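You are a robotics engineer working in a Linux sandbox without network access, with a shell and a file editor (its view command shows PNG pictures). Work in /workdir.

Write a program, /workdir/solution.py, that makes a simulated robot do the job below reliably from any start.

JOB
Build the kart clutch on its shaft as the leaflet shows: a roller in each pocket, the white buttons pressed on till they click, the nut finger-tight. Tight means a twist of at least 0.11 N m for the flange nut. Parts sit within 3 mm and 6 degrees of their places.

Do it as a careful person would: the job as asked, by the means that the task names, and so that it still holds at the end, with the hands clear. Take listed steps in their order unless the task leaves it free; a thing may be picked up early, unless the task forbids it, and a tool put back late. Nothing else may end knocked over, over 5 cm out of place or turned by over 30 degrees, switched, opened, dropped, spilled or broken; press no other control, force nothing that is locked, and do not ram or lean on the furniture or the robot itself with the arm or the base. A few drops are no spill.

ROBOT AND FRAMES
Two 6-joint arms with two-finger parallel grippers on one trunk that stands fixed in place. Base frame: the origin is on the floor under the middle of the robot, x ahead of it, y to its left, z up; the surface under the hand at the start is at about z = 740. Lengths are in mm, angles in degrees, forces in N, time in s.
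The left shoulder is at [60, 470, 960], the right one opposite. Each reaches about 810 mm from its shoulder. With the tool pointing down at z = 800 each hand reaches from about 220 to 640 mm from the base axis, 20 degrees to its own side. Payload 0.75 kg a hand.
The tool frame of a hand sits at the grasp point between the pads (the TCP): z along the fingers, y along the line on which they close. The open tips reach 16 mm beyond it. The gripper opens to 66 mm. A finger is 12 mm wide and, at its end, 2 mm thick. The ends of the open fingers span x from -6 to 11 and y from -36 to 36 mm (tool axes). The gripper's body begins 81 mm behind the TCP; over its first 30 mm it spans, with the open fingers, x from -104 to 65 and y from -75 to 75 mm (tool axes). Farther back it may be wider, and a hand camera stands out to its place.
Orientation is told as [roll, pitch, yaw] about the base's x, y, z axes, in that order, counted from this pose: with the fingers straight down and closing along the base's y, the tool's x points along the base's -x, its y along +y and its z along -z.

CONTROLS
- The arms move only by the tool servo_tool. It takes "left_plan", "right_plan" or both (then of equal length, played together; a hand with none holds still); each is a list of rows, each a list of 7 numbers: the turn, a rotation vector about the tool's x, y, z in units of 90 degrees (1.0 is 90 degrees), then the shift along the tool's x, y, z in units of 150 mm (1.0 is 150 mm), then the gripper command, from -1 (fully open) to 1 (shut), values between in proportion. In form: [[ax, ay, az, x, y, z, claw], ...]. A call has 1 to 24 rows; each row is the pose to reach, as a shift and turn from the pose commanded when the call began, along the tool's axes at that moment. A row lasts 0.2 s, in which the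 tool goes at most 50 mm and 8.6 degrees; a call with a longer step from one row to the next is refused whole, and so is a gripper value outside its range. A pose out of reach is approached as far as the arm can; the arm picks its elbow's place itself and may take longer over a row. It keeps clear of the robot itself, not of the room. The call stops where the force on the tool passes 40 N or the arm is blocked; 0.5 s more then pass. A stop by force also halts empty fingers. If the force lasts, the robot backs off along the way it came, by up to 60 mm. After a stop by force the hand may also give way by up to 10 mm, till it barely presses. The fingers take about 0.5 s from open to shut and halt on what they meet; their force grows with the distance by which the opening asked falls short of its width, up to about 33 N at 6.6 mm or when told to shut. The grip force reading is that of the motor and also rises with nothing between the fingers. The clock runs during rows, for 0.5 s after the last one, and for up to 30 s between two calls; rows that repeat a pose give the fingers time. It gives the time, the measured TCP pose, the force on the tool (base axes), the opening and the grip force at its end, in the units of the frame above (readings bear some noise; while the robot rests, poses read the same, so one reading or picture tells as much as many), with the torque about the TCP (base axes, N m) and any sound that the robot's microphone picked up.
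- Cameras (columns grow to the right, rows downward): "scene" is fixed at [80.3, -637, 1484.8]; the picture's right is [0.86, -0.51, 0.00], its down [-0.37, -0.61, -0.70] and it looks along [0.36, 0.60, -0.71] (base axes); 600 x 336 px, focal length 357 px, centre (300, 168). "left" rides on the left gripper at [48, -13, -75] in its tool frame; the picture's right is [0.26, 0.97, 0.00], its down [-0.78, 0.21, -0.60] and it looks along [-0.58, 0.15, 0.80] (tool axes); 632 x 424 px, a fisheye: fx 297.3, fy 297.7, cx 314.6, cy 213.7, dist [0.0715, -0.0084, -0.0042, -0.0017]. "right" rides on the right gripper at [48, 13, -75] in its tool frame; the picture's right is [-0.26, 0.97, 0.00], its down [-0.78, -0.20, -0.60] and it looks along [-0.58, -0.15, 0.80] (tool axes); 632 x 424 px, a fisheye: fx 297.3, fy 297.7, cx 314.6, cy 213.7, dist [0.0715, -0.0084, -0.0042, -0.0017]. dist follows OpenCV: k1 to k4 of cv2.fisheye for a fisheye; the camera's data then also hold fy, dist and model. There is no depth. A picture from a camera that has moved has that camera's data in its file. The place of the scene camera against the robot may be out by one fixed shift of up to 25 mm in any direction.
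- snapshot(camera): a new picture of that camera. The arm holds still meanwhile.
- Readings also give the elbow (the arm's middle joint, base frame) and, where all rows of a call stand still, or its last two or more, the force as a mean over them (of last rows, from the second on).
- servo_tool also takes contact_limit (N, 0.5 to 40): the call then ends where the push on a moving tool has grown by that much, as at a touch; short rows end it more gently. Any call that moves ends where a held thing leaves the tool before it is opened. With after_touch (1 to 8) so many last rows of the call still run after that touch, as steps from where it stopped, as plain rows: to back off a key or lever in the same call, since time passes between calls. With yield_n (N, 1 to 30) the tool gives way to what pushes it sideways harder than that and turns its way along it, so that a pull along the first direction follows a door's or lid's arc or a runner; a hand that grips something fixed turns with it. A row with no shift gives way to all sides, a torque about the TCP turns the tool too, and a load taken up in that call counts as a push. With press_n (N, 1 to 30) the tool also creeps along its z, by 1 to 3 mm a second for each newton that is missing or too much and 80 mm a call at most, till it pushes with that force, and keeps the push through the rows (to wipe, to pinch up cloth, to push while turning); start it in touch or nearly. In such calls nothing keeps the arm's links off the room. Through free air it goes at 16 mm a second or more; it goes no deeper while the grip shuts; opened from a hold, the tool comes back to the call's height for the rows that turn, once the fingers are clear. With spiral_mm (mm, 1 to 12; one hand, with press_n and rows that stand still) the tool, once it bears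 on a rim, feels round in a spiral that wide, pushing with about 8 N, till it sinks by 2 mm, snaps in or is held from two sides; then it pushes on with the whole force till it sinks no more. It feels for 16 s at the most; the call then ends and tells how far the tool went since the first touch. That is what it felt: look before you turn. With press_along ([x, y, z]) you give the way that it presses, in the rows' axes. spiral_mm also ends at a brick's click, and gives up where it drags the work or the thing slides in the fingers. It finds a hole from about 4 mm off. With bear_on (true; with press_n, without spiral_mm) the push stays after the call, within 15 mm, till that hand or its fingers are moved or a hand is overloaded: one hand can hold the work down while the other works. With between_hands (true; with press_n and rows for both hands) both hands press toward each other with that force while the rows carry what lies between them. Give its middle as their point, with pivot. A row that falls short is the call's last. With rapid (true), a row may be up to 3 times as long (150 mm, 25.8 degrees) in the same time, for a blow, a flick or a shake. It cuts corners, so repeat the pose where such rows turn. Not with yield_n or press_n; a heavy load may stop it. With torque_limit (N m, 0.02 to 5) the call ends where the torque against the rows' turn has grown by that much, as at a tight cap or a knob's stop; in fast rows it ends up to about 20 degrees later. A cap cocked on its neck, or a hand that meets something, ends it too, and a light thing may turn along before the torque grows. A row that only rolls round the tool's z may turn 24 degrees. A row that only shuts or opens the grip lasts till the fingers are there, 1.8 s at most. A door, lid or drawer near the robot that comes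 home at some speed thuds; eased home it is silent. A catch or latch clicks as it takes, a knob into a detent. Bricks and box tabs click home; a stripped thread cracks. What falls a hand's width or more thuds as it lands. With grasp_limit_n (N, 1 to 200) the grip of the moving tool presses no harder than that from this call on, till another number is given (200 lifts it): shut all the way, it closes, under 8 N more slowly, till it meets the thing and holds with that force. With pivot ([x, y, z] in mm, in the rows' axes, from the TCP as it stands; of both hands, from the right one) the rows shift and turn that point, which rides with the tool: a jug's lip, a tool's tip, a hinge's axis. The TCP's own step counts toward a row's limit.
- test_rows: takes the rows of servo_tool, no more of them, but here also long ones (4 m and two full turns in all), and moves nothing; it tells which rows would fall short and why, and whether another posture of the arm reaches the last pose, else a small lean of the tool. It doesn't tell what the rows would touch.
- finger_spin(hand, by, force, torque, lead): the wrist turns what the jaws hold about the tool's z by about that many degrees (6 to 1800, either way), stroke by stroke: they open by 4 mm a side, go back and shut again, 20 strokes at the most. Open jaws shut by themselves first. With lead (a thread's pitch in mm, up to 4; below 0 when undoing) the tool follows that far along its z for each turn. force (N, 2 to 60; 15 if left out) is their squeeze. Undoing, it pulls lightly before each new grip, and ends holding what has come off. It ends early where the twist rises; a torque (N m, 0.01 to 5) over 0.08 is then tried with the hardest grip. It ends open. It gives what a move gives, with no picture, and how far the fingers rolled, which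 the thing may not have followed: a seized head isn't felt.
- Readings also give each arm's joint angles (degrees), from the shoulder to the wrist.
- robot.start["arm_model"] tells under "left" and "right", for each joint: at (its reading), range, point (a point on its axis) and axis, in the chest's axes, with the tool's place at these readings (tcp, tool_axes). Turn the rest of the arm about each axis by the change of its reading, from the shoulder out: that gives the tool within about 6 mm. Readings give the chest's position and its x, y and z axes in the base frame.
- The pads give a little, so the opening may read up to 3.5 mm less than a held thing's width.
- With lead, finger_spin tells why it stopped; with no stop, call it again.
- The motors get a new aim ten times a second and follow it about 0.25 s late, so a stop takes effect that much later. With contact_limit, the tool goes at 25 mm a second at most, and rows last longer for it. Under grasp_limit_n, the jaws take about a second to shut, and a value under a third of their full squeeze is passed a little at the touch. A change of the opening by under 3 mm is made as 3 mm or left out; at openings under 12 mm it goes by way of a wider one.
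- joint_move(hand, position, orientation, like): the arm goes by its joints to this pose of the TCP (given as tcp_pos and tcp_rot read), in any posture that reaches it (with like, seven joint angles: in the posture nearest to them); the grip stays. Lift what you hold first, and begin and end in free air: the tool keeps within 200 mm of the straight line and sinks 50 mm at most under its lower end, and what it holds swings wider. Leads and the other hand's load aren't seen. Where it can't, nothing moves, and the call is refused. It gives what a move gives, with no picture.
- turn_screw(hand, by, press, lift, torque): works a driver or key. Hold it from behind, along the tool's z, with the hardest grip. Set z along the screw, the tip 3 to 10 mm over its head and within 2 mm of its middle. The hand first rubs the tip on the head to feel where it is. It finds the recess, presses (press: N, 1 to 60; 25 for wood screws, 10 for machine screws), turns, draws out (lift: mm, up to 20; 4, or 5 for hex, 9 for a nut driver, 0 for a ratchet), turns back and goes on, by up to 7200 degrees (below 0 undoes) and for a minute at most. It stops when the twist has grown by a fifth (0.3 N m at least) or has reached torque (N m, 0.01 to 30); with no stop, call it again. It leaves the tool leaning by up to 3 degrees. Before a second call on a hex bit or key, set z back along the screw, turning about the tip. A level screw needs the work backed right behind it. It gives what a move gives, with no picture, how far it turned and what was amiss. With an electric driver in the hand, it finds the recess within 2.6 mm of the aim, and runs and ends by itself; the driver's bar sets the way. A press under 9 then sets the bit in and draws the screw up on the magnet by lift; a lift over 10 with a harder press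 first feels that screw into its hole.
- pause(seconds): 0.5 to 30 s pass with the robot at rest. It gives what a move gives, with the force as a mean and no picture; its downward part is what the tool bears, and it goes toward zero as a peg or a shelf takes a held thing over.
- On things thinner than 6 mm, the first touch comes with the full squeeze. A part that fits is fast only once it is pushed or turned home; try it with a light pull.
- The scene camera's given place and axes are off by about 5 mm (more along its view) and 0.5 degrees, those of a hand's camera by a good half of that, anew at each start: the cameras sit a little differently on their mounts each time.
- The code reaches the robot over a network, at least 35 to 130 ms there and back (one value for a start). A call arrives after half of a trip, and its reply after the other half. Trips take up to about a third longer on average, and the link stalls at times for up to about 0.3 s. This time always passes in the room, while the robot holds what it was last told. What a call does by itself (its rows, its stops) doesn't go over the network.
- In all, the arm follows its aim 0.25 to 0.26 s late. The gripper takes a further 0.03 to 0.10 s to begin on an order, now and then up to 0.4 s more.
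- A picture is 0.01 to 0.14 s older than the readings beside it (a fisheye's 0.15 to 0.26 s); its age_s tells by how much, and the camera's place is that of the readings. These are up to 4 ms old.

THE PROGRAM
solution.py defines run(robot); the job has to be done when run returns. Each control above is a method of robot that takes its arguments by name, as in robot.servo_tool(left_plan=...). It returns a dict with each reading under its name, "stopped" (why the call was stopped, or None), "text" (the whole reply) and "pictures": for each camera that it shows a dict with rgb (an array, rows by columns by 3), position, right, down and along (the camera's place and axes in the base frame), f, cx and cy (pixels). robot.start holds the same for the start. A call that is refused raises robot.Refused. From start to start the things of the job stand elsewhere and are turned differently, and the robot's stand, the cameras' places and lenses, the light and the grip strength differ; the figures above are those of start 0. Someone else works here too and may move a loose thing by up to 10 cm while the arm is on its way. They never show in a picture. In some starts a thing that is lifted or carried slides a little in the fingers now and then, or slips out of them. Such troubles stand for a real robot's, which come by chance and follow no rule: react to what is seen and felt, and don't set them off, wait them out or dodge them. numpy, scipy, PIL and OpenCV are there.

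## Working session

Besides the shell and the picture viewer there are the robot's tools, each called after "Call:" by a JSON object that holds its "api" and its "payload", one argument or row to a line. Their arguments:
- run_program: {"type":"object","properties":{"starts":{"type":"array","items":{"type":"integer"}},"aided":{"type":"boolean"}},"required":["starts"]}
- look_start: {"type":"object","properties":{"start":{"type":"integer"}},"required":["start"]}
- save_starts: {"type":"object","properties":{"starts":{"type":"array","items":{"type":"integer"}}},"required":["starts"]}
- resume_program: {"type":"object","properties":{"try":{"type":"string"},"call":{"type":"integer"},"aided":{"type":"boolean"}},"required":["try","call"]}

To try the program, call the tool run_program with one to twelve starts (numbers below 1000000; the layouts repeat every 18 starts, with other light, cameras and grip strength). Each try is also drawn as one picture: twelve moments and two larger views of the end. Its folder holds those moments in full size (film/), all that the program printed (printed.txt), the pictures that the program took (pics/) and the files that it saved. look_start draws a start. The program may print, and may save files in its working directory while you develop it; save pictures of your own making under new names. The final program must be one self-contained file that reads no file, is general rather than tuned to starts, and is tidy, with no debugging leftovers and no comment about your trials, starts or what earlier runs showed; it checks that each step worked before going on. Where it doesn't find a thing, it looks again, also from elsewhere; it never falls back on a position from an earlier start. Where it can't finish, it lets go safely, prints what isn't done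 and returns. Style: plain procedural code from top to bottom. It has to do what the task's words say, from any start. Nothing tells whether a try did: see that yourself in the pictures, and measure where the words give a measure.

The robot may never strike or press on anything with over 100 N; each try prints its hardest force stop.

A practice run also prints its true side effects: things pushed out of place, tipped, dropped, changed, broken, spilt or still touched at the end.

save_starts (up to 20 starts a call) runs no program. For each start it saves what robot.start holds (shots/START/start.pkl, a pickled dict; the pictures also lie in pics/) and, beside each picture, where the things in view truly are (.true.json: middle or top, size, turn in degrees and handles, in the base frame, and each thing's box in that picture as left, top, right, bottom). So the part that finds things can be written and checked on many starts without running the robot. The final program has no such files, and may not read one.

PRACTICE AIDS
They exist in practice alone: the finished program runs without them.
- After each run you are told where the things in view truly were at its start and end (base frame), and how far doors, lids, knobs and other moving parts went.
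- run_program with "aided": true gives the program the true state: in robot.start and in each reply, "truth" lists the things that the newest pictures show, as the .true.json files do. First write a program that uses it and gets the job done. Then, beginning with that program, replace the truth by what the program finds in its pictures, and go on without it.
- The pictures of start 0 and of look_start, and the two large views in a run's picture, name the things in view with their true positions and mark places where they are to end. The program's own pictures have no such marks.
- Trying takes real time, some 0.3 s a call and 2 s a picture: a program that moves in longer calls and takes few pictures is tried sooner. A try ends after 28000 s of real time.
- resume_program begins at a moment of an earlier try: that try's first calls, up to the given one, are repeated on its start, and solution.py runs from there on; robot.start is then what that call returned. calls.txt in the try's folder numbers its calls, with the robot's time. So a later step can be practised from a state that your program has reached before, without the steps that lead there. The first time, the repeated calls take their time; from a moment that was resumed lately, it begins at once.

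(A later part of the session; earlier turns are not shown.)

```bash
cd /workdir && cat src/10_*.py src/20_*.py src/25_*.py src/30_*.py
```

```text
import cv2
import numpy as np
from scipy.spatial.transform import Rotation

# ---------------------------------------------------------------- geometry

HANDS = ('left', 'right')
OTHER = {'left': 'right', 'right': 'left'}
UP = np.array([0.0, 0.0, 1.0])
TOOL_DOWN = np.diag([-1.0, 1.0, -1.0])
TABLE = 740.0


def rot(vector):
    """Rotation matrix of a rotation vector in degrees."""
    return cv2.Rodrigues(np.radians(np.asarray(vector, float)))[0]


def rotvec(matrix):
    return Rotation.from_matrix(matrix).as_rotvec(degrees=True)


def rot_x(angle):
    return rot([angle, 0, 0])


def rot_y(angle):
    return rot([0, angle, 0])


def rot_z(angle):
    return rot([0, 0, angle])


def wrap(angle, period=360.0):
    return (angle + period / 2) % period - period / 2


def unit(vector):
    return vector / np.maximum(np.linalg.norm(vector, axis=-1, keepdims=True), 1e-9)


def heading(angle):
    """Level unit vector at an azimuth in degrees."""
    return np.array([np.cos(np.radians(angle)), np.sin(np.radians(angle)), 0.0])


def azimuth(vector):
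    return np.degrees(np.arctan2(vector[1], vector[0]))


def gap(a, b):
    """Level distance between two points."""
    return np.hypot(a[0] - b[0], a[1] - b[1])


def at_height(point, z):
    return np.array([point[0], point[1], z], float)


def tool_turn(facing, lean):
    """Tool axes with the camera looking toward `facing` and the fingers leaning that way."""
    return rot_z(facing) @ rot_y(-lean) @ TOOL_DOWN


# ---------------------------------------------------------------- kinematics
# Joint vectors: base turn, shoulder, elbow, forearm roll, wrist pitch, tool roll.

SHOULDER = {'left': np.array([60.0, 470.0, 959.6]), 'right': np.array([60.0, -470.0, 959.6])}
UPPER_ARM = np.array([60.0, 0.0, 300.0])
FOREARM, HAND_LENGTH = 300.0, 199.4
MIRROR = np.array([-1, 1, 1, -1, 1, -1])
LOAD = {'left': 0.0, 'right': 0.0}


def chain(hand, q):
    """Tool position and axes, and each joint's axis and pivot."""
    base = rot_z(q[0])
    upper = base @ rot_y(q[1])
    fore = upper @ rot_y(q[2])
    rolled = fore @ rot_z(q[3])
    pitched = rolled @ rot_y(q[4])
    tool = pitched @ rot_z(q[5])
    shoulder = SHOULDER[hand]
    elbow = shoulder + upper @ UPPER_ARM
    wrist = elbow + FOREARM * fore[:, 2]
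    axes = np.array([base[:, 2], upper[:, 1], fore[:, 1], rolled[:, 2], pitched[:, 1], tool[:, 2]])
    pivots = np.array([shoulder, shoulder, elbow, wrist, wrist, wrist])
    return wrist + HAND_LENGTH * tool[:, 2], tool, axes, pivots


def forward(hand, q):
    return chain(hand, q)[:2]


def jacobian(hand, q):
    """Tool shift (mm) and turn (degrees) for each degree of each joint."""
    tip, _, axes, pivots = chain(hand, q)
    return np.vstack([np.radians(np.cross(axes, tip - pivots).T), axes.T])


def inverse(hand, positions, turns):
    """Elbow-up joint angles for one or many tool poses; beyond the arm's length the elbow is straight."""
    wrist = positions - HAND_LENGTH * turns[..., 2] - SHOULDER[hand]
    upper, crank = np.linalg.norm(UPPER_ARM), np.arctan2(UPPER_ARM[0], UPPER_ARM[2])
    reach = np.clip(np.linalg.norm(wrist, axis=-1), 60, upper + FOREARM - 0.01)
    lift = np.arccos((upper ** 2 + reach ** 2 - FOREARM ** 2) / (2 * upper * reach))
    q0 = np.arctan2(wrist[..., 1], wrist[..., 0])
    q1 = np.arctan2(np.hypot(wrist[..., 0], wrist[..., 1]), wrist[..., 2]) - lift - crank
    q2 = np.arccos((reach ** 2 - upper ** 2 - FOREARM ** 2) / (2 * upper * FOREARM)) + crank
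    rest = Rotation.from_euler('ZY', np.stack([q0, q1 + q2], -1)).inv().as_matrix() @ turns
    return np.degrees(np.stack([q0, q1, q2, np.arctan2(rest[..., 1, 2], rest[..., 0, 2]),
                                np.arccos(np.clip(rest[..., 2, 2], -1, 1)),
                                np.arctan2(rest[..., 2, 1], -rest[..., 2, 0])], -1))


def weight_torque(hand, q):
    """Rough torque of the arm's weight and its load about each joint, in N m."""
    tip, tool, axes, pivots = chain(hand, q)
    shoulder, elbow, wrist = pivots[1:4]
    places = np.array([(shoulder + elbow) / 2, (elbow + wrist) / 2, wrist, wrist + 90 * tool[:, 2],
                       tip + 10 * tool[:, 2]])
    masses = np.array([1.2, 1.0, 0.6, 0.7, LOAD[hand]])
    carried = np.arange(6)[:, None] <= np.array([1, 2, 4, 5, 5])
    levers = ((places - pivots[:, None]) * (masses * carried)[..., None]).sum(1)
    return (np.cross(levers, -0.0098 * UP) * axes).sum(1)


def read_joints(hand, reply):
    """Joint angles of a reply, sharpened with the finer tool and elbow readings."""
    listed = np.delete(reply[hand + '_joint angles'], 2) * (MIRROR if hand == 'left' else 1)
    turn = Rotation.from_euler('xyz', reply[hand + '_tcp_rot'], degrees=True).as_matrix() @ TOOL_DOWN
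    tip, tool, axes, pivots = chain(hand, listed)
    elbow = np.zeros((3, 6))
    elbow[:, :2] = np.radians(np.cross(axes[:2], pivots[2] - pivots[:2]).T)
    weights = np.repeat([10, 20, 2, 25], [3, 3, 3, 6])
    rows = np.vstack([jacobian(hand, listed), elbow, np.eye(6)])
    errors = np.r_[reply[hand + '_tcp_pos'] - tip, rotvec(turn @ tool.T),
                   reply[hand + '_elbow'] - pivots[2], np.zeros(6)]
    return listed + np.linalg.lstsq(rows * weights[:, None], errors * weights, rcond=None)[0]


# ---------------------------------------------------------------- true poses
# The readings come from the motors. The true pose is the read one corrected by
# joint offsets, sag under the arm's weight, and a shifted base and camera mount.

TERMS = {'offset': [1.0, 1.5, 1.5, 2.0, 2.0, 3.0], 'sag': [0.0, 0.05, 0.1, 0.2, 0.2, 0.0],
         'base_shift': [3.0] * 3, 'base_turn': [0.4] * 3, 'mount_shift': [3.0] * 3, 'mount_turn': [0.3] * 3}
ARM = {hand: {term: np.zeros(len(spread)) for term, spread in TERMS.items()} for hand in HANDS}


def true_tool(hand, q):
    """True tool position and axes at these joint readings."""
    arm = ARM[hand]
    tip, tool = forward(hand, q + arm['offset'] + arm['sag'] * weight_torque(hand, q))
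    base = rot(arm['base_turn'])
    return SHOULDER[hand] + arm['base_shift'] + base @ (tip - SHOULDER[hand]), base @ tool


def rough_joints(hand, positions, turns):
    """Joint readings for one or many true tool poses, leaving out the sag."""
    arm = ARM[hand]
    base = rot(arm['base_turn'])
    positions = SHOULDER[hand] + (positions - SHOULDER[hand] - arm['base_shift']) @ base
    return inverse(hand, positions, base.T @ turns) - arm['offset']


def joints_for(hand, position, turn):
    """Joint readings at which the tool truly has this pose."""
    q = rough_joints(hand, position, turn)
    return q - ARM[hand]['sag'] * weight_torque(hand, q)


def mount(hand):
    """The camera's place and axes in the tool frame."""
    arm = ARM[hand]
    place, axes = arm['lens']['mount']
    return place + arm['mount_shift'], rot(arm['mount_turn']) @ axes


def locate(view):
    """Give a picture its true tool and camera pose."""
    tip, tool = true_tool(view['hand'], view['q'])
    place, axes = mount(view['hand'])
    view.update(tip=tip, tool=tool, eye=tip + tool @ place, axes=tool @ axes)
    return view


# ---------------------------------------------------------------- pictures

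def learn_lens(hand, reply):
    picture = reply['pictures'][hand]
    tool = Rotation.from_euler('xyz', reply[hand + '_tcp_rot'], degrees=True).as_matrix() @ TOOL_DOWN
    axes = np.array([picture['right'], picture['down'], picture['along']]).T
    ARM[hand]['lens'] = {
        'focal': np.array([picture['f'], picture.get('fy', picture['f'])]),
        'centre': np.array([picture['cx'], picture['cy']]),
        'dist': np.array(picture['dist']) if 'dist' in picture else None,
        'mount': (tool.T @ (np.array(picture['position']) - reply[hand + '_tcp_pos']),
                  Rotation.from_matrix(tool.T @ axes).as_matrix())}


def to_pixels(hand, local):
    """Pixels of points given in the camera's axes."""
    lens = ARM[hand]['lens']
    side = np.maximum(np.hypot(local[..., 0], local[..., 1]), 1e-9)
    angle = np.arctan2(side, local[..., 2])
    if lens['dist'] is None:
        radius = np.tan(np.minimum(angle, 1.5))
    else:
        angle = np.minimum(angle, 1.4)
        radius = angle * np.polyval(np.r_[lens['dist'][::-1], 1], angle ** 2)
    return lens['centre'] + lens['focal'] * local[..., :2] * (radius / side)[..., None]


def project(view, points):
    return to_pixels(view['hand'], (points - view['eye']) @ view['axes'])


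def sample(image, pixels, interpolation=cv2.INTER_LINEAR):
    """Values of an image at an array of pixel positions; zero outside."""
    grid = np.ascontiguousarray(pixels.reshape(-1, pixels.shape[-2], 2), np.float32)
    values = cv2.remap(image, grid, None, interpolation)
    return values.reshape(pixels.shape[:-1] + image.shape[2:])


def blur(image, sigma):
    return cv2.GaussianBlur(image, (0, 0), sigma)


def disc(radius):
    return cv2.getStructuringElement(cv2.MORPH_ELLIPSE, (2 * int(radius) + 1,) * 2)


def level_grid(low, high, z, step=1.0):
    """Points of a level rectangle; rows run along x, columns along y."""
    x, y = np.meshgrid(np.arange(low[0], high[0], step), np.arange(low[1], high[1], step), indexing='ij')
    return np.dstack([x, y, np.full_like(x, z)])


def top_view(view, grid, flattest=0.5):
    """The picture resampled on a level grid, and where that is of use."""
    pixels = project(view, grid)
    steepness = (view['eye'][2] - grid[..., 2]) / np.linalg.norm(grid - view['eye'], axis=-1)
    seen = (sample(view['clear'], pixels, cv2.INTER_NEAREST) > 0) & (steepness > flattest)
    return sample(view['rgb'], pixels).astype(np.float32), seen


# ---------------------------------------------------------------- the hand's shape

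def lattice(xs, ys, zs):
    return np.array([[x, y, z] for x in xs for y in ys for z in zs], float)


FINGER_TIP = np.array([3.0, 0.6, 15.8])
HAND_BODY = np.vstack([lattice((-22, 0, 22), np.linspace(-75, 75, 8), (-76,)),
                       lattice((-22, 22), np.linspace(-75, 75, 8), (-102,)),
                       lattice((42, 63), (-22, 0, 22), (-72, -92)),
                       lattice((-108, -85, -62, -38), (-24, 0, 24), (-100, -135)),
                       lattice((-28, 28), (-26, 0, 26), (-125, -150, -175, -200))])


def finger_points(width, side):
    """Points on one finger, in the tool frame."""
    return np.array([[x, FINGER_TIP[1] + side * (width / 2 + y), FINGER_TIP[2] - depth]
                     for depth in (0, 4, 9, 15, 22, 30, 42, 56, 72, 90)
                     for x in np.linspace(-2 - 0.39 * min(depth, 58), 8 + 0.3 * min(depth, 62), 3)
                     for y in (0.14 * depth, 2 + 0.44 * min(depth, 60))])


def clear_of_fingers(view):
    """Mask of the pixels that show neither a finger nor the dark rim of the lens."""
    hand = view['hand']
    place, axes = mount(hand)
    hidden = np.zeros(view['rgb'].shape[:2], np.uint8)
    for side in (-1, 1):
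        pixels = to_pixels(hand, (finger_points(view['width'], side) - place) @ axes).reshape(-1, 6, 2)
        for near, far in zip(pixels, pixels[1:]):
            cv2.fillConvexPoly(hidden, cv2.convexHull(np.vstack([near, far]).round().astype(np.int32)), 1)
    hidden = cv2.dilate(hidden, disc(4))
    lens = ARM[hand]['lens']
    rows, columns = np.indices(hidden.shape)
    off_axis = np.hypot(columns - lens['centre'][0], rows - lens['centre'][1]) / lens['focal'][0]
    clear = ((hidden == 0) & (off_axis < 1.1)).astype(np.uint8)
    return cv2.copyMakeBorder(clear[3:-3, 3:-3], 3, 3, 3, 3, cv2.BORDER_CONSTANT)


# ---------------------------------------------------------------- self-calibration

BENCH_LOW, BENCH_HIGH, MAP_STEP = (150, -720), (790, 720), 2.0


def grain_marks(view):
    """Knots and specks of the bench top: places, rays in the camera's axes, descriptors."""
    low = np.maximum(view['eye'][:2] - 480, BENCH_LOW)
    grid = level_grid(low, np.minimum(view['eye'][:2] + 480, BENCH_HIGH), TABLE)
    top, seen = top_view(view, grid)
    logs = np.log(blur(top, 1.2) + 8)
    tint = logs - np.median(logs[seen], axis=0)
    light = tint.mean(2)
    wood = seen & (np.linalg.norm(tint - light[..., None], axis=2) < 0.17) & (light > -0.6)
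    wood = cv2.morphologyEx(wood.astype(np.uint8), cv2.MORPH_CLOSE, disc(4)) & seen
    grey, weight = np.log(top.mean(2) + 8), wood.astype(np.float32)
    detail = (grey - blur(grey * weight, 12) / (blur(weight, 12) + 1e-4)) * weight
    detail = np.clip(128 + 300 * blur(detail, 0.9), 0, 255).astype(np.uint8)
    sift = cv2.SIFT_create(nfeatures=1500, contrastThreshold=0.012, edgeThreshold=6)
    spots = {k.pt: cv2.KeyPoint(*k.pt, k.size, 0, k.response, k.octave)
             for k in sift.detect(detail, cv2.erode(wood, disc(6))) if k.size < 14}
    if len(spots) < 12:
        return None
    spots, descriptors = sift.compute(detail, list(spots.values()))
    places = np.array([grid[0, 0] + [k.pt[1] - 0.25, k.pt[0] - 0.25, 0] for k in spots])
    return places, unit((places - view['eye']) @ view['axes']), descriptors


def match_marks(a, b, radius, tolerance):
    """Rays of the marks that two pictures have in common."""
    apart = np.hypot(*(a[0][:, None, k] - b[0][None, :, k] for k in range(2)))
    unlike = (a[2] ** 2).sum(1)[:, None] + (b[2] ** 2).sum(1) - 2 * a[2] @ b[2].T + 1e8 * (apart > radius)
    nearest = unlike.argmin(1)
    best = np.partition(unlike, 1, axis=1)
    first = np.flatnonzero((best[:, 0] < 300 ** 2) & (best[:, 0] < 0.72 * best[:, 1])
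                           & (unlike.argmin(0)[nearest] == np.arange(len(nearest))))
    if len(first) < 12:
        return None
    warp, agreed = cv2.findHomography(a[0][first, :2], b[0][nearest[first], :2], cv2.RANSAC, tolerance)
    if warp is None or agreed.sum() < 12:
        return None
    first = first[agreed.ravel() > 0]
    return a[1][first], b[1][nearest[first]]


def adjust_terms(views, pairs):
    """Fit the correction terms so that matched rays meet on the bench; gives the misfit in mm."""
    slots = [(hand, term, k, spread) for hand in HANDS for term, spreads in TERMS.items()
             for k, spread in enumerate(spreads) if spread]
    spreads = np.array([slot[3] for slot in slots])
    owners = [np.concatenate([[pair[k]] * len(pair[2]) for pair in pairs]) for k in (0, 1)]
    rays = [np.concatenate([pair[k] for pair in pairs]) for k in (2, 3)]

    def misfit(values):
        for (hand, term, k, _), value in zip(slots, values):
            ARM[hand][term][k] = value
        eyes = np.array([locate(view)['eye'] for view in views])
        axes = np.array([view['axes'] for view in views])
        hits, ranges = [], 0
        for owner, ray in zip(owners, rays):
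            way = np.einsum('nij,nj->ni', axes[owner], ray)
            length = (TABLE - eyes[owner, 2]) / way[:, 2]
            hits.append(eyes[owner, :2] + way[:, :2] * length[:, None])
            ranges = ranges + length
        return ((hits[0] - hits[1]) * (700 / ranges)[:, None]).ravel()

    values = np.array([ARM[hand][term][k] for hand, term, k, _ in slots])
    for softness in (8, 3, 1.5, 0.7, 0.7):
        errors = misfit(values)
        slopes = np.array([misfit(values + 0.01 * step) - errors for step in np.eye(len(slots))]).T / 0.01
        weighted = slopes.T * (0.5 / (1 + (errors / softness) ** 2))
        values -= np.linalg.solve(weighted @ slopes + np.diag(spreads ** -2.0),
                                  weighted @ errors + values / spreads ** 2)
    return np.median(np.abs(misfit(values)))


def calibrate(views):
    """Find the arms' correction terms from the survey; tells whether that worked."""
    for radius, tolerance in ((90, 3.0), (7, 1.3)):
        marks = [grain_marks(locate(view)) for view in views]
        pairs = []
        for i, a in enumerate(marks):
            for j, b in enumerate(marks[:i]):
                common = match_marks(a, b, radius, tolerance) if a and b else None
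                if common:
                    pairs.append((i, j) + common)
        if len(pairs) < len(views):
            return False
        misfit = adjust_terms(views, pairs)
    tied = [views[k]['hand'] for k in {k for pair in pairs for k in pair[:2]}]
    print('calibration: %d marks, misfit %.2f mm' % (sum(len(pair[2]) for pair in pairs), misfit))
    return misfit < 0.7 and all(tied.count(hand) >= 6 for hand in HANDS)
```

```bash
cd /workdir && cat src/40_*.py src/50_*.py src/55_*.py
```

```text
# ---------------------------------------------------------------- shapes of the parts
# An outline is an array of short 3D strokes: [..., n, (point, direction), xyz].

def circle(radius, z, centre=(0, 0)):
    angles = np.linspace(0, 2 * np.pi, int(12 + 1.5 * radius), endpoint=False)
    out = np.c_[np.cos(angles), np.sin(angles), 0 * angles]
    return np.stack([radius * out + [centre[0], centre[1], z], np.cross(UP, out)], 1)


def segment(a, b):
    a, b = np.array(a, float), np.array(b, float)
    count = int(np.clip(np.linalg.norm(b - a) / 2, 2, 14))
    points = a + np.outer((np.arange(count) + 0.5) / count, b - a)
    return np.stack([points, np.tile(unit(b - a), (count, 1))], 1)


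def repeated(strokes, angles):
    return np.vstack([np.vstack(strokes) @ rot_z(angle).T for angle in angles])


POST_RADIUS, POCKET_RADIUS = 41.6, 34.2
POSTS, POCKETS = (30, 150, 270), range(0, 360, 60)

# A part's own z is its axis. Cones are (radius, z, radius, z) of an outer face; rims are
# (radius, z, side it is seen from); marks are further strokes on the upper side.
SHAPES = {
    'collar': {'cones': [(8.5, 31, 8.5, 60), (22, 16.5, 22, 28.5)], 'rims': [(21.5, 29.3, 1)]},
    'spacer': {'cones': [(15.9, 0.8, 15.9, 9.2)], 'rims': [(15.8, 9.4, 1), (9.1, 9.7, 1)]},
    'fixed sheave': {'cones': [(52, 0, 52, 2), (12, 20, 12, 58)], 'rims': [(52, 2, 1), (11.7, 58, 1), (9, 58, 1)]},
    'idler': {'cones': [(16.9, 0.8, 16.9, 13.2)], 'rims': [(16.8, 13.4, 1), (12.9, 13.6, 1)]},
    'sliding sheave': {
        'cones': [], 'rims': [(52, 21.5, 1), (49, 21.5, 1), (16.5, 32, 1), (12.9, 32, 1)],
        'marks': np.vstack([repeated([segment((24, y, 22), (47, y, 22)) for y in (-10.4, -8.65, 8.65, 10.4)], POCKETS),
                            repeated([circle(4.75, 23.5, (POST_RADIUS, 0)), circle(2.4, 33.5, (POST_RADIUS, 0))],
                                     POSTS)])},
    'roller': {'cones': [(9, -6.5, 9, 6.5)], 'rims': [(9, 6.5, 1), (9, -6.5, -1), (5.5, 6.5, 1), (5.5, -6.5, -1)]},
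    'button': {'cones': [(6.5, -10.2, 6.5, -1.3), (6.5, -1.3, 6.5, 8), (6.5, 8, 4.5, 10.5)],
               'rims': [(4.5, 10.5, 1), (6.2, -10.5, -1), (2.8, -9.5, -1)]},
    'ramp plate': {
        'cones': [], 'rims': [(49.7, 4, 1), (14.7, 16, 1), (9.3, 16, 1)],
        'marks': repeated([segment((34, -7.5, 4), (34, 7.5, 4)), segment((34, 7.5, 4), (49, 7.5, 4)),
                           segment((34, -7.5, 4), (49, -7.5, 4))], POSTS)},
    'washer': {'cones': [(15.9, 0.6, 15.9, 4.4)], 'rims': [(15.8, 4.5, 1), (6.6, 4.7, 1)]},
    'nut': {'cones': [(12.5, 0, 12.5, 2)], 'rims': [(12.5, 2, 1), (6, 14, 1), (12.5, 0, -1), (6, 0, -1)],
            'marks': repeated([segment((9, -5.2, 14), (9, 5.2, 14))], POCKETS)}}


def outline_of(kind, eye):
    """The strokes of a part that show from an eye given in the part's own axes."""
    shape, level = SHAPES[kind], unit(at_height(eye, 0))
    strokes = [circle(radius, z) for radius, z, side in shape['rims'] if (eye[2] - z) * side > 0]
    if 'marks' in shape and eye[2] > 20:
        strokes.append(shape['marks'])
    for low_radius, low, high_radius, high in shape['cones']:
        aside = np.degrees(np.arccos(min(low_radius / np.hypot(eye[0], eye[1]), 1)))
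        for side in (-1, 1):
            out = rot_z(side * aside) @ level
            strokes.append(segment(low_radius * out + low * UP, high_radius * out + high * UP))
        for radius, z, far in ((low_radius, low, eye[2] > low), (high_radius, high, eye[2] < high)):
            ring = circle(radius, z)
            if far:
                strokes.append(ring[ring[:, 0] @ level > radius * np.cos(np.radians(aside))])
    return np.vstack(strokes)


# ---------------------------------------------------------------- fitting outlines to pictures

def edge_field(view, sigma):
    """Colour gradient products of a picture, and where they are free of the fingers."""
    if ('edges', sigma) not in view:
        image = blur(np.sqrt(view['rgb'].astype(np.float32) + 4), sigma)
        dx, dy = (cv2.Sobel(image, cv2.CV_32F, k, 1 - k, scale=sigma / 8) for k in (1, 0))
        products = [(a * b).sum(2) for a, b in ((dx, dx), (dx, dy), (dy, dy))]
        view['edges', sigma] = np.dstack(products + [view['clear']])
    return view['edges', sigma]


def edge_support(view, strokes, sigma):
    """For each stroke, how clearly the picture has an edge along it (0 to 1), and whether it is in view."""
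    pixels = project(view, strokes[..., 0, :])
    along = unit(project(view, strokes[..., 0, :] + 0.2 * strokes[..., 1, :]) - pixels)
    xx, xy, yy, shown = np.moveaxis(sample(edge_field(view, sigma), pixels), -1, 0)
    across = xx * along[..., 1] ** 2 - 2 * xy * along[..., 0] * along[..., 1] + yy * along[..., 0] ** 2
    strength = np.maximum(across, 0) / np.sqrt(xx + yy + 1e-6) * (across / (xx + yy + 1e-6))
    return shown * strength / (strength + 0.5), shown


def posed(outline, positions, turns):
    """An outline at several poses."""
    strokes = np.einsum('nij,skj->nski', turns, outline, optimize=True)
    strokes[:, :, 0] += positions[:, None]
    return strokes


def fit_pose(views, kind, position, turn, shifts, twists=(), stiffness=0.0):
    """Search the pose at which a part's outline lies best on the pictures' edges.

    `shifts` and `twists` are the vectors (mm, degrees) by which it may be off.
    Gives the position, the turn and the mean support of the strokes in view.
    """
    moves = np.array([np.r_[v, 0, 0, 0] for v in shifts] + [np.r_[0, 0, 0, v] for v in twists]).reshape(-1, 6)
    outlines = [outline_of(kind, (view['eye'] - position) @ turn) for view in views]

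    def poses(amounts):
        steps = amounts @ moves
        return position + steps[:, :3], Rotation.from_rotvec(steps[:, 3:], degrees=True).as_matrix() @ turn

    def support(amounts, sigma):
        sums = sum(np.sum(edge_support(view, posed(outline, *poses(amounts)), sigma), -1)
                   for view, outline in zip(views, outlines))
        return sums[0] / np.maximum(sums[1], max(20, 0.9 * sums[1].mean()))

    chance = np.random.default_rng(0)
    amounts = chance.uniform(-1, 1, (600 * len(moves), len(moves)))
    for sigma in (2.4, 2.4, 1.5, 1.5, 0.9, 0.9, 0.9, 0.9):
        scores = support(amounts, sigma) - stiffness * (amounts ** 2).sum(1)
        best = amounts[np.argsort(-scores)[:4 + 3 * len(moves)]]
        scatter = chance.normal(size=(40 * len(moves), len(best))) @ (best - best[0]) * (1.3 / np.sqrt(len(best)))
        scatter += chance.normal(size=scatter.shape) * 0.008 * sigma
        amounts = np.vstack([best, np.clip(best[0] + scatter, -1, 1)])
    positions, turns = poses(best[:1])
    return positions[0], turns[0], support(best[:1], 0.9)[0]


# ---------------------------------------------------------------- moving the arms
# Each joint rests short of its aim by a bias, a sag and a friction band. These are
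# learnt from the readings and added to the aims.

JOINT_LOW = np.array([-150, -60, 20, -160, 16, -168])
JOINT_HIGH = np.array([150, 69, 160, 160, 122, 168])
LAG_START = np.array([[0, 0, 0.28], [0, -0.11, 0.55], [0, -0.08, 0.5],
                      [0, -0.5, 0.17], [0, -0.6, 0.17], [0, 0, 0.4]])
GIVE = np.array([0.25, 0.25, 0.18, 1.15, 1.4, 1.15])  # degrees for each N m
HELD = {'left': None, 'right': None}
HEARD = []


def take_readings(reply):
    for hand in HANDS:
        ARM[hand].update(q=read_joints(hand, reply), listed=reply[hand + '_joint angles'], width=reply[hand + '_width'],
                         force=np.array(reply.get(hand + '_mean force', reply[hand + '_contact_force'])))
    HEARD.append(str(reply.get('heard', '')))
    return reply


def pose(hand):
    return true_tool(hand, ARM[hand]['q'])


def bearing(hand):
    """How hard the hand presses down on something, in N."""
    return ARM[hand]['force'][2] + 9.8 * LOAD[hand]


def strain(q):
    """How near joint vectors come to the joints' ends; infinite beyond them."""
    margins = np.minimum(q - JOINT_LOW, JOINT_HIGH - q) / [30, 15, 35, 30, 20, 30]
    return np.where(margins.min(-1) > 0, (np.maximum(1 - margins, 0) ** 2).sum(-1), np.inf)


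def lag_terms(hand, q, ways):
    return np.c_[np.ones(6), weight_torque(hand, q), ways]


def aim_for(hand, q, ways=np.zeros(6)):
    """The aim that brings the joints to q when they arrive moving in the given ways."""
    return q + (ARM[hand]['lag'] * lag_terms(hand, q, ways)).sum(1)


def learn_lag(hand, wanted, ways):
    """Kalman step on the lag of each joint that was meant to move."""
    arm = ARM[hand]
    for k, terms in enumerate(lag_terms(hand, wanted, ways)):
        if ways[k]:
            doubt = arm['doubt'][k] + np.diag([0.08, 0, 0.03]) ** 2
            gain = doubt @ terms / (terms @ doubt @ terms + 0.09 ** 2)
            arm['lag'][k] += gain * np.clip(wanted[k] - arm['q'][k], -0.6, 0.6)
            arm['doubt'][k] = doubt - np.outer(gain, terms @ doubt)


def reset_aim(robot, hand):
    """Give the arm an absolute aim where it stands, since a stop leaves its aim in doubt."""
    aim = aim_for(hand, ARM[hand]['q'])
    tip, tool = forward(hand, aim)
    angles = Rotation.from_matrix(tool @ TOOL_DOWN.T).as_euler('xyz', degrees=True)
    take_readings(robot.joint_move(hand=hand, position=tip.tolist(), orientation=angles.tolist(),
                                   like=list(ARM[hand]['listed'])))
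    ARM[hand].update(aim=aim, astray=False)


def step_size(hand, a, b):
    """The step between two joint vectors as a share of the longest row."""
    (tip_a, tool_a), (tip_b, tool_b) = forward(hand, a), forward(hand, b)
    return max(np.linalg.norm(tip_b - tip_a) / 48, np.linalg.norm(rotvec(tool_a.T @ tool_b)) / 8.3)


def play(robot, hand, aims, **options):
    """Send joint aims as rows; tells whether they all ran as asked."""
    arm = ARM[hand]
    aims = np.clip(aims, JOINT_LOW - 5, JOINT_HIGH + 0.8)
    rows = []
    for before, aim in zip([arm['aim']] + list(aims), aims):
        rows += list(np.linspace(before, aim, int(step_size(hand, before, aim) * 1.1) + 2)[1:])
    for batch in np.array_split(rows, -(-len(rows) // 24)):
        tip, tool = forward(hand, arm['aim'])
        plan = [[*rotvec(tool.T @ turn) / 90, *tool.T @ (place - tip) / 150, arm['claw']]
                for place, turn in (forward(hand, aim) for aim in batch)]
        reply = take_readings(robot.servo_tool(**{hand + '_plan': plan}, **options))
        arm['aim'] = batch[-1]
        if reply['stopped']:
            arm.update(aim=arm['q'], astray=True)
        short = 'out of reach' in reply['text']
        if short:
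            reset_aim(robot, hand)
        if HELD[hand] and arm['width'] < 7:
            thing, HELD[hand], LOAD[hand] = HELD[hand], None, 0.0
            thing.update(position=pose(hand)[0], fitted=False, lost=True)
            raise RuntimeError('the %s slipped out of the fingers' % thing['kind'])
        if short or reply['stopped']:
            return False
    return True


def follow(robot, hand, path, pace=0.7, free=True, **options):
    """Move smoothly through joint readings; `free` says that nothing should be touched on the way."""
    path = np.array([ARM[hand]['q']] + list(path))
    lengths = np.cumsum([0] + [step_size(hand, a, b) + np.abs(b - a).max() / 30 + 1e-6
                               for a, b in zip(path, path[1:])])
    ramp = np.arange(1.0, int(lengths[-1] / pace) + 5)
    speeds = np.minimum(1, np.minimum(ramp / 3, ramp[::-1] / 4))
    marks = lengths[-1] * np.cumsum(speeds) / speeds.sum()
    wanted = np.array([np.interp(marks, lengths, joint) for joint in path.T]).T
    steps = np.diff(wanted, axis=0, prepend=path[:1])
    ways = np.sign(steps) * (np.abs(steps) > 1e-4)
    aims = [aim_for(hand, q, way) for q, way in zip(wanted, ways)]
    done = play(robot, hand, aims + aims[-1:] * 5, **options)
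    if free and not done:
        raise RuntimeError('the %s arm was held up on its way' % hand)
    if done and np.isfinite(strain(path[-1])):
        learn_lag(hand, path[-1], ways[-1] if free else ways[-1] * [0, -1 < bearing(hand) < 3, 0, 0, 0, 0])
    return done


def bear_down(robot, hand, point, q, force):
    """Aim so that a point of the tool, resting at these joint readings, pushes straight down."""
    slopes = jacobian(hand, q + ARM[hand]['offset'])
    levers = np.degrees(slopes[2]) + np.cross(slopes[3:].T, true_tool(hand, q)[1] @ point)[:, 2]
    bends = -force * levers / 1000 * GIVE
    aim = aim_for(hand, q, np.clip(bends / 0.3, -1, 1)) + bends
    return play(robot, hand, np.linspace(ARM[hand]['aim'], aim, 4)[[1, 2, 3, 3, 3, 3]])


def rest(robot, hand, rows=2):
    """Let the joints sit in the middle of their friction."""
    return play(robot, hand, [aim_for(hand, ARM[hand]['q'])] * rows)


def nudged(hand, q, point, shift, twist=0.0, joints=(1, 3, 4, 5)):
    """Joint readings that shift a point of the tool and twist it about the vertical, by these joints."""
    joints, q = list(joints), q.copy()
    tip, start = true_tool(hand, q)
    goal = tip + start @ point + shift
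    weights = np.array([1, 1, 1 if 1 in joints else 0.02, 1])
    for _ in range(3):
        tip, tool = true_tool(hand, q)
        slopes = jacobian(hand, q + ARM[hand]['offset'])
        slopes[:3] += np.radians(np.cross(slopes[3:].T, tool @ point).T)
        slopes = slopes[[0, 1, 2, 5]][:, joints] * weights[:, None]
        error = np.r_[goal - tip - tool @ point, twist - rotvec(tool @ start.T)[2]] * weights
        q[joints] += np.linalg.solve(slopes.T @ slopes + 0.01 * np.eye(len(joints)), slopes.T @ error)
    return q


def set_grip(robot, hand, width):
    """Open the fingers to a width, or shut them with 0."""
    ARM[hand]['claw'] = float(np.clip(1 - width / 33, -1, 1))
    rest(robot, hand, 5)
    return ARM[hand]['width']


def wake_arms(robot):
    take_readings(robot.start)
    for hand in HANDS:
        learn_lens(hand, robot.start)
        spread = np.abs(LAG_START) * 0.25 + [0.1, 0, 0]
        ARM[hand].update(claw=-1.0, lag=LAG_START.copy(), doubt=np.array([np.diag(s ** 2) for s in spread]))
    for hand in HANDS:
        reset_aim(robot, hand)


# ---------------------------------------------------------------- looking round

SURVEY = np.array([[27, 41, 46, 21, 86, -109], [2, 23, 72, -21, 84, -89], [8, 28, 70, -17, 118, -12],
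                   [0, 32, 60, 14, 118, 21], [18, 32, 62, 18, 117, 2], [35, 38, 47, 17, 77, 90],
                   [45, 32, 66, -10, 62, 40], [11, -7, 112, 17, 89, 7]], float)
PARKED = np.array([0.0, -10, 100, 0, 90, 0])


def sided(hand, q):
    """The right arm's joint vector mirrored for the left."""
    return q * MIRROR if hand == 'left' else q


PARK = {hand: sided(hand, PARKED) for hand in HANDS}


def look(robot, hand):
    rest(robot, hand)
    picture = robot.snapshot(camera=hand)['pictures'][hand]
    view = locate({'hand': hand, 'q': ARM[hand]['q'], 'width': ARM[hand]['width'], 'rgb': picture['rgb']})
    view['clear'] = clear_of_fingers(view)
    return view


def survey(robot, swing=0):
    """Pictures of the whole bench from both hands, the arms swung by this angle."""
    views = []
    for hand in HANDS:
        ARM[hand]['claw'] = -1.0
        follow(robot, hand, [PARK[hand]])
    for hand in HANDS:
        for q in SURVEY + [swing, 0, 0, 0, 0, 0]:
            follow(robot, hand, [sided(hand, q)])
            views.append(look(robot, hand))
        follow(robot, hand, [PARK[hand]])
    return views


def masked(view, points):
    """The picture without what these points enclose."""
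    hidden = np.zeros_like(view['clear'])
    cv2.fillConvexPoly(hidden, cv2.convexHull(project(view, points).round().astype(np.int32)), 1)
    return dict({key: view[key] for key in ('hand', 'rgb', 'eye', 'axes')},
                clear=view['clear'] * (1 - cv2.dilate(hidden, disc(3))))
```

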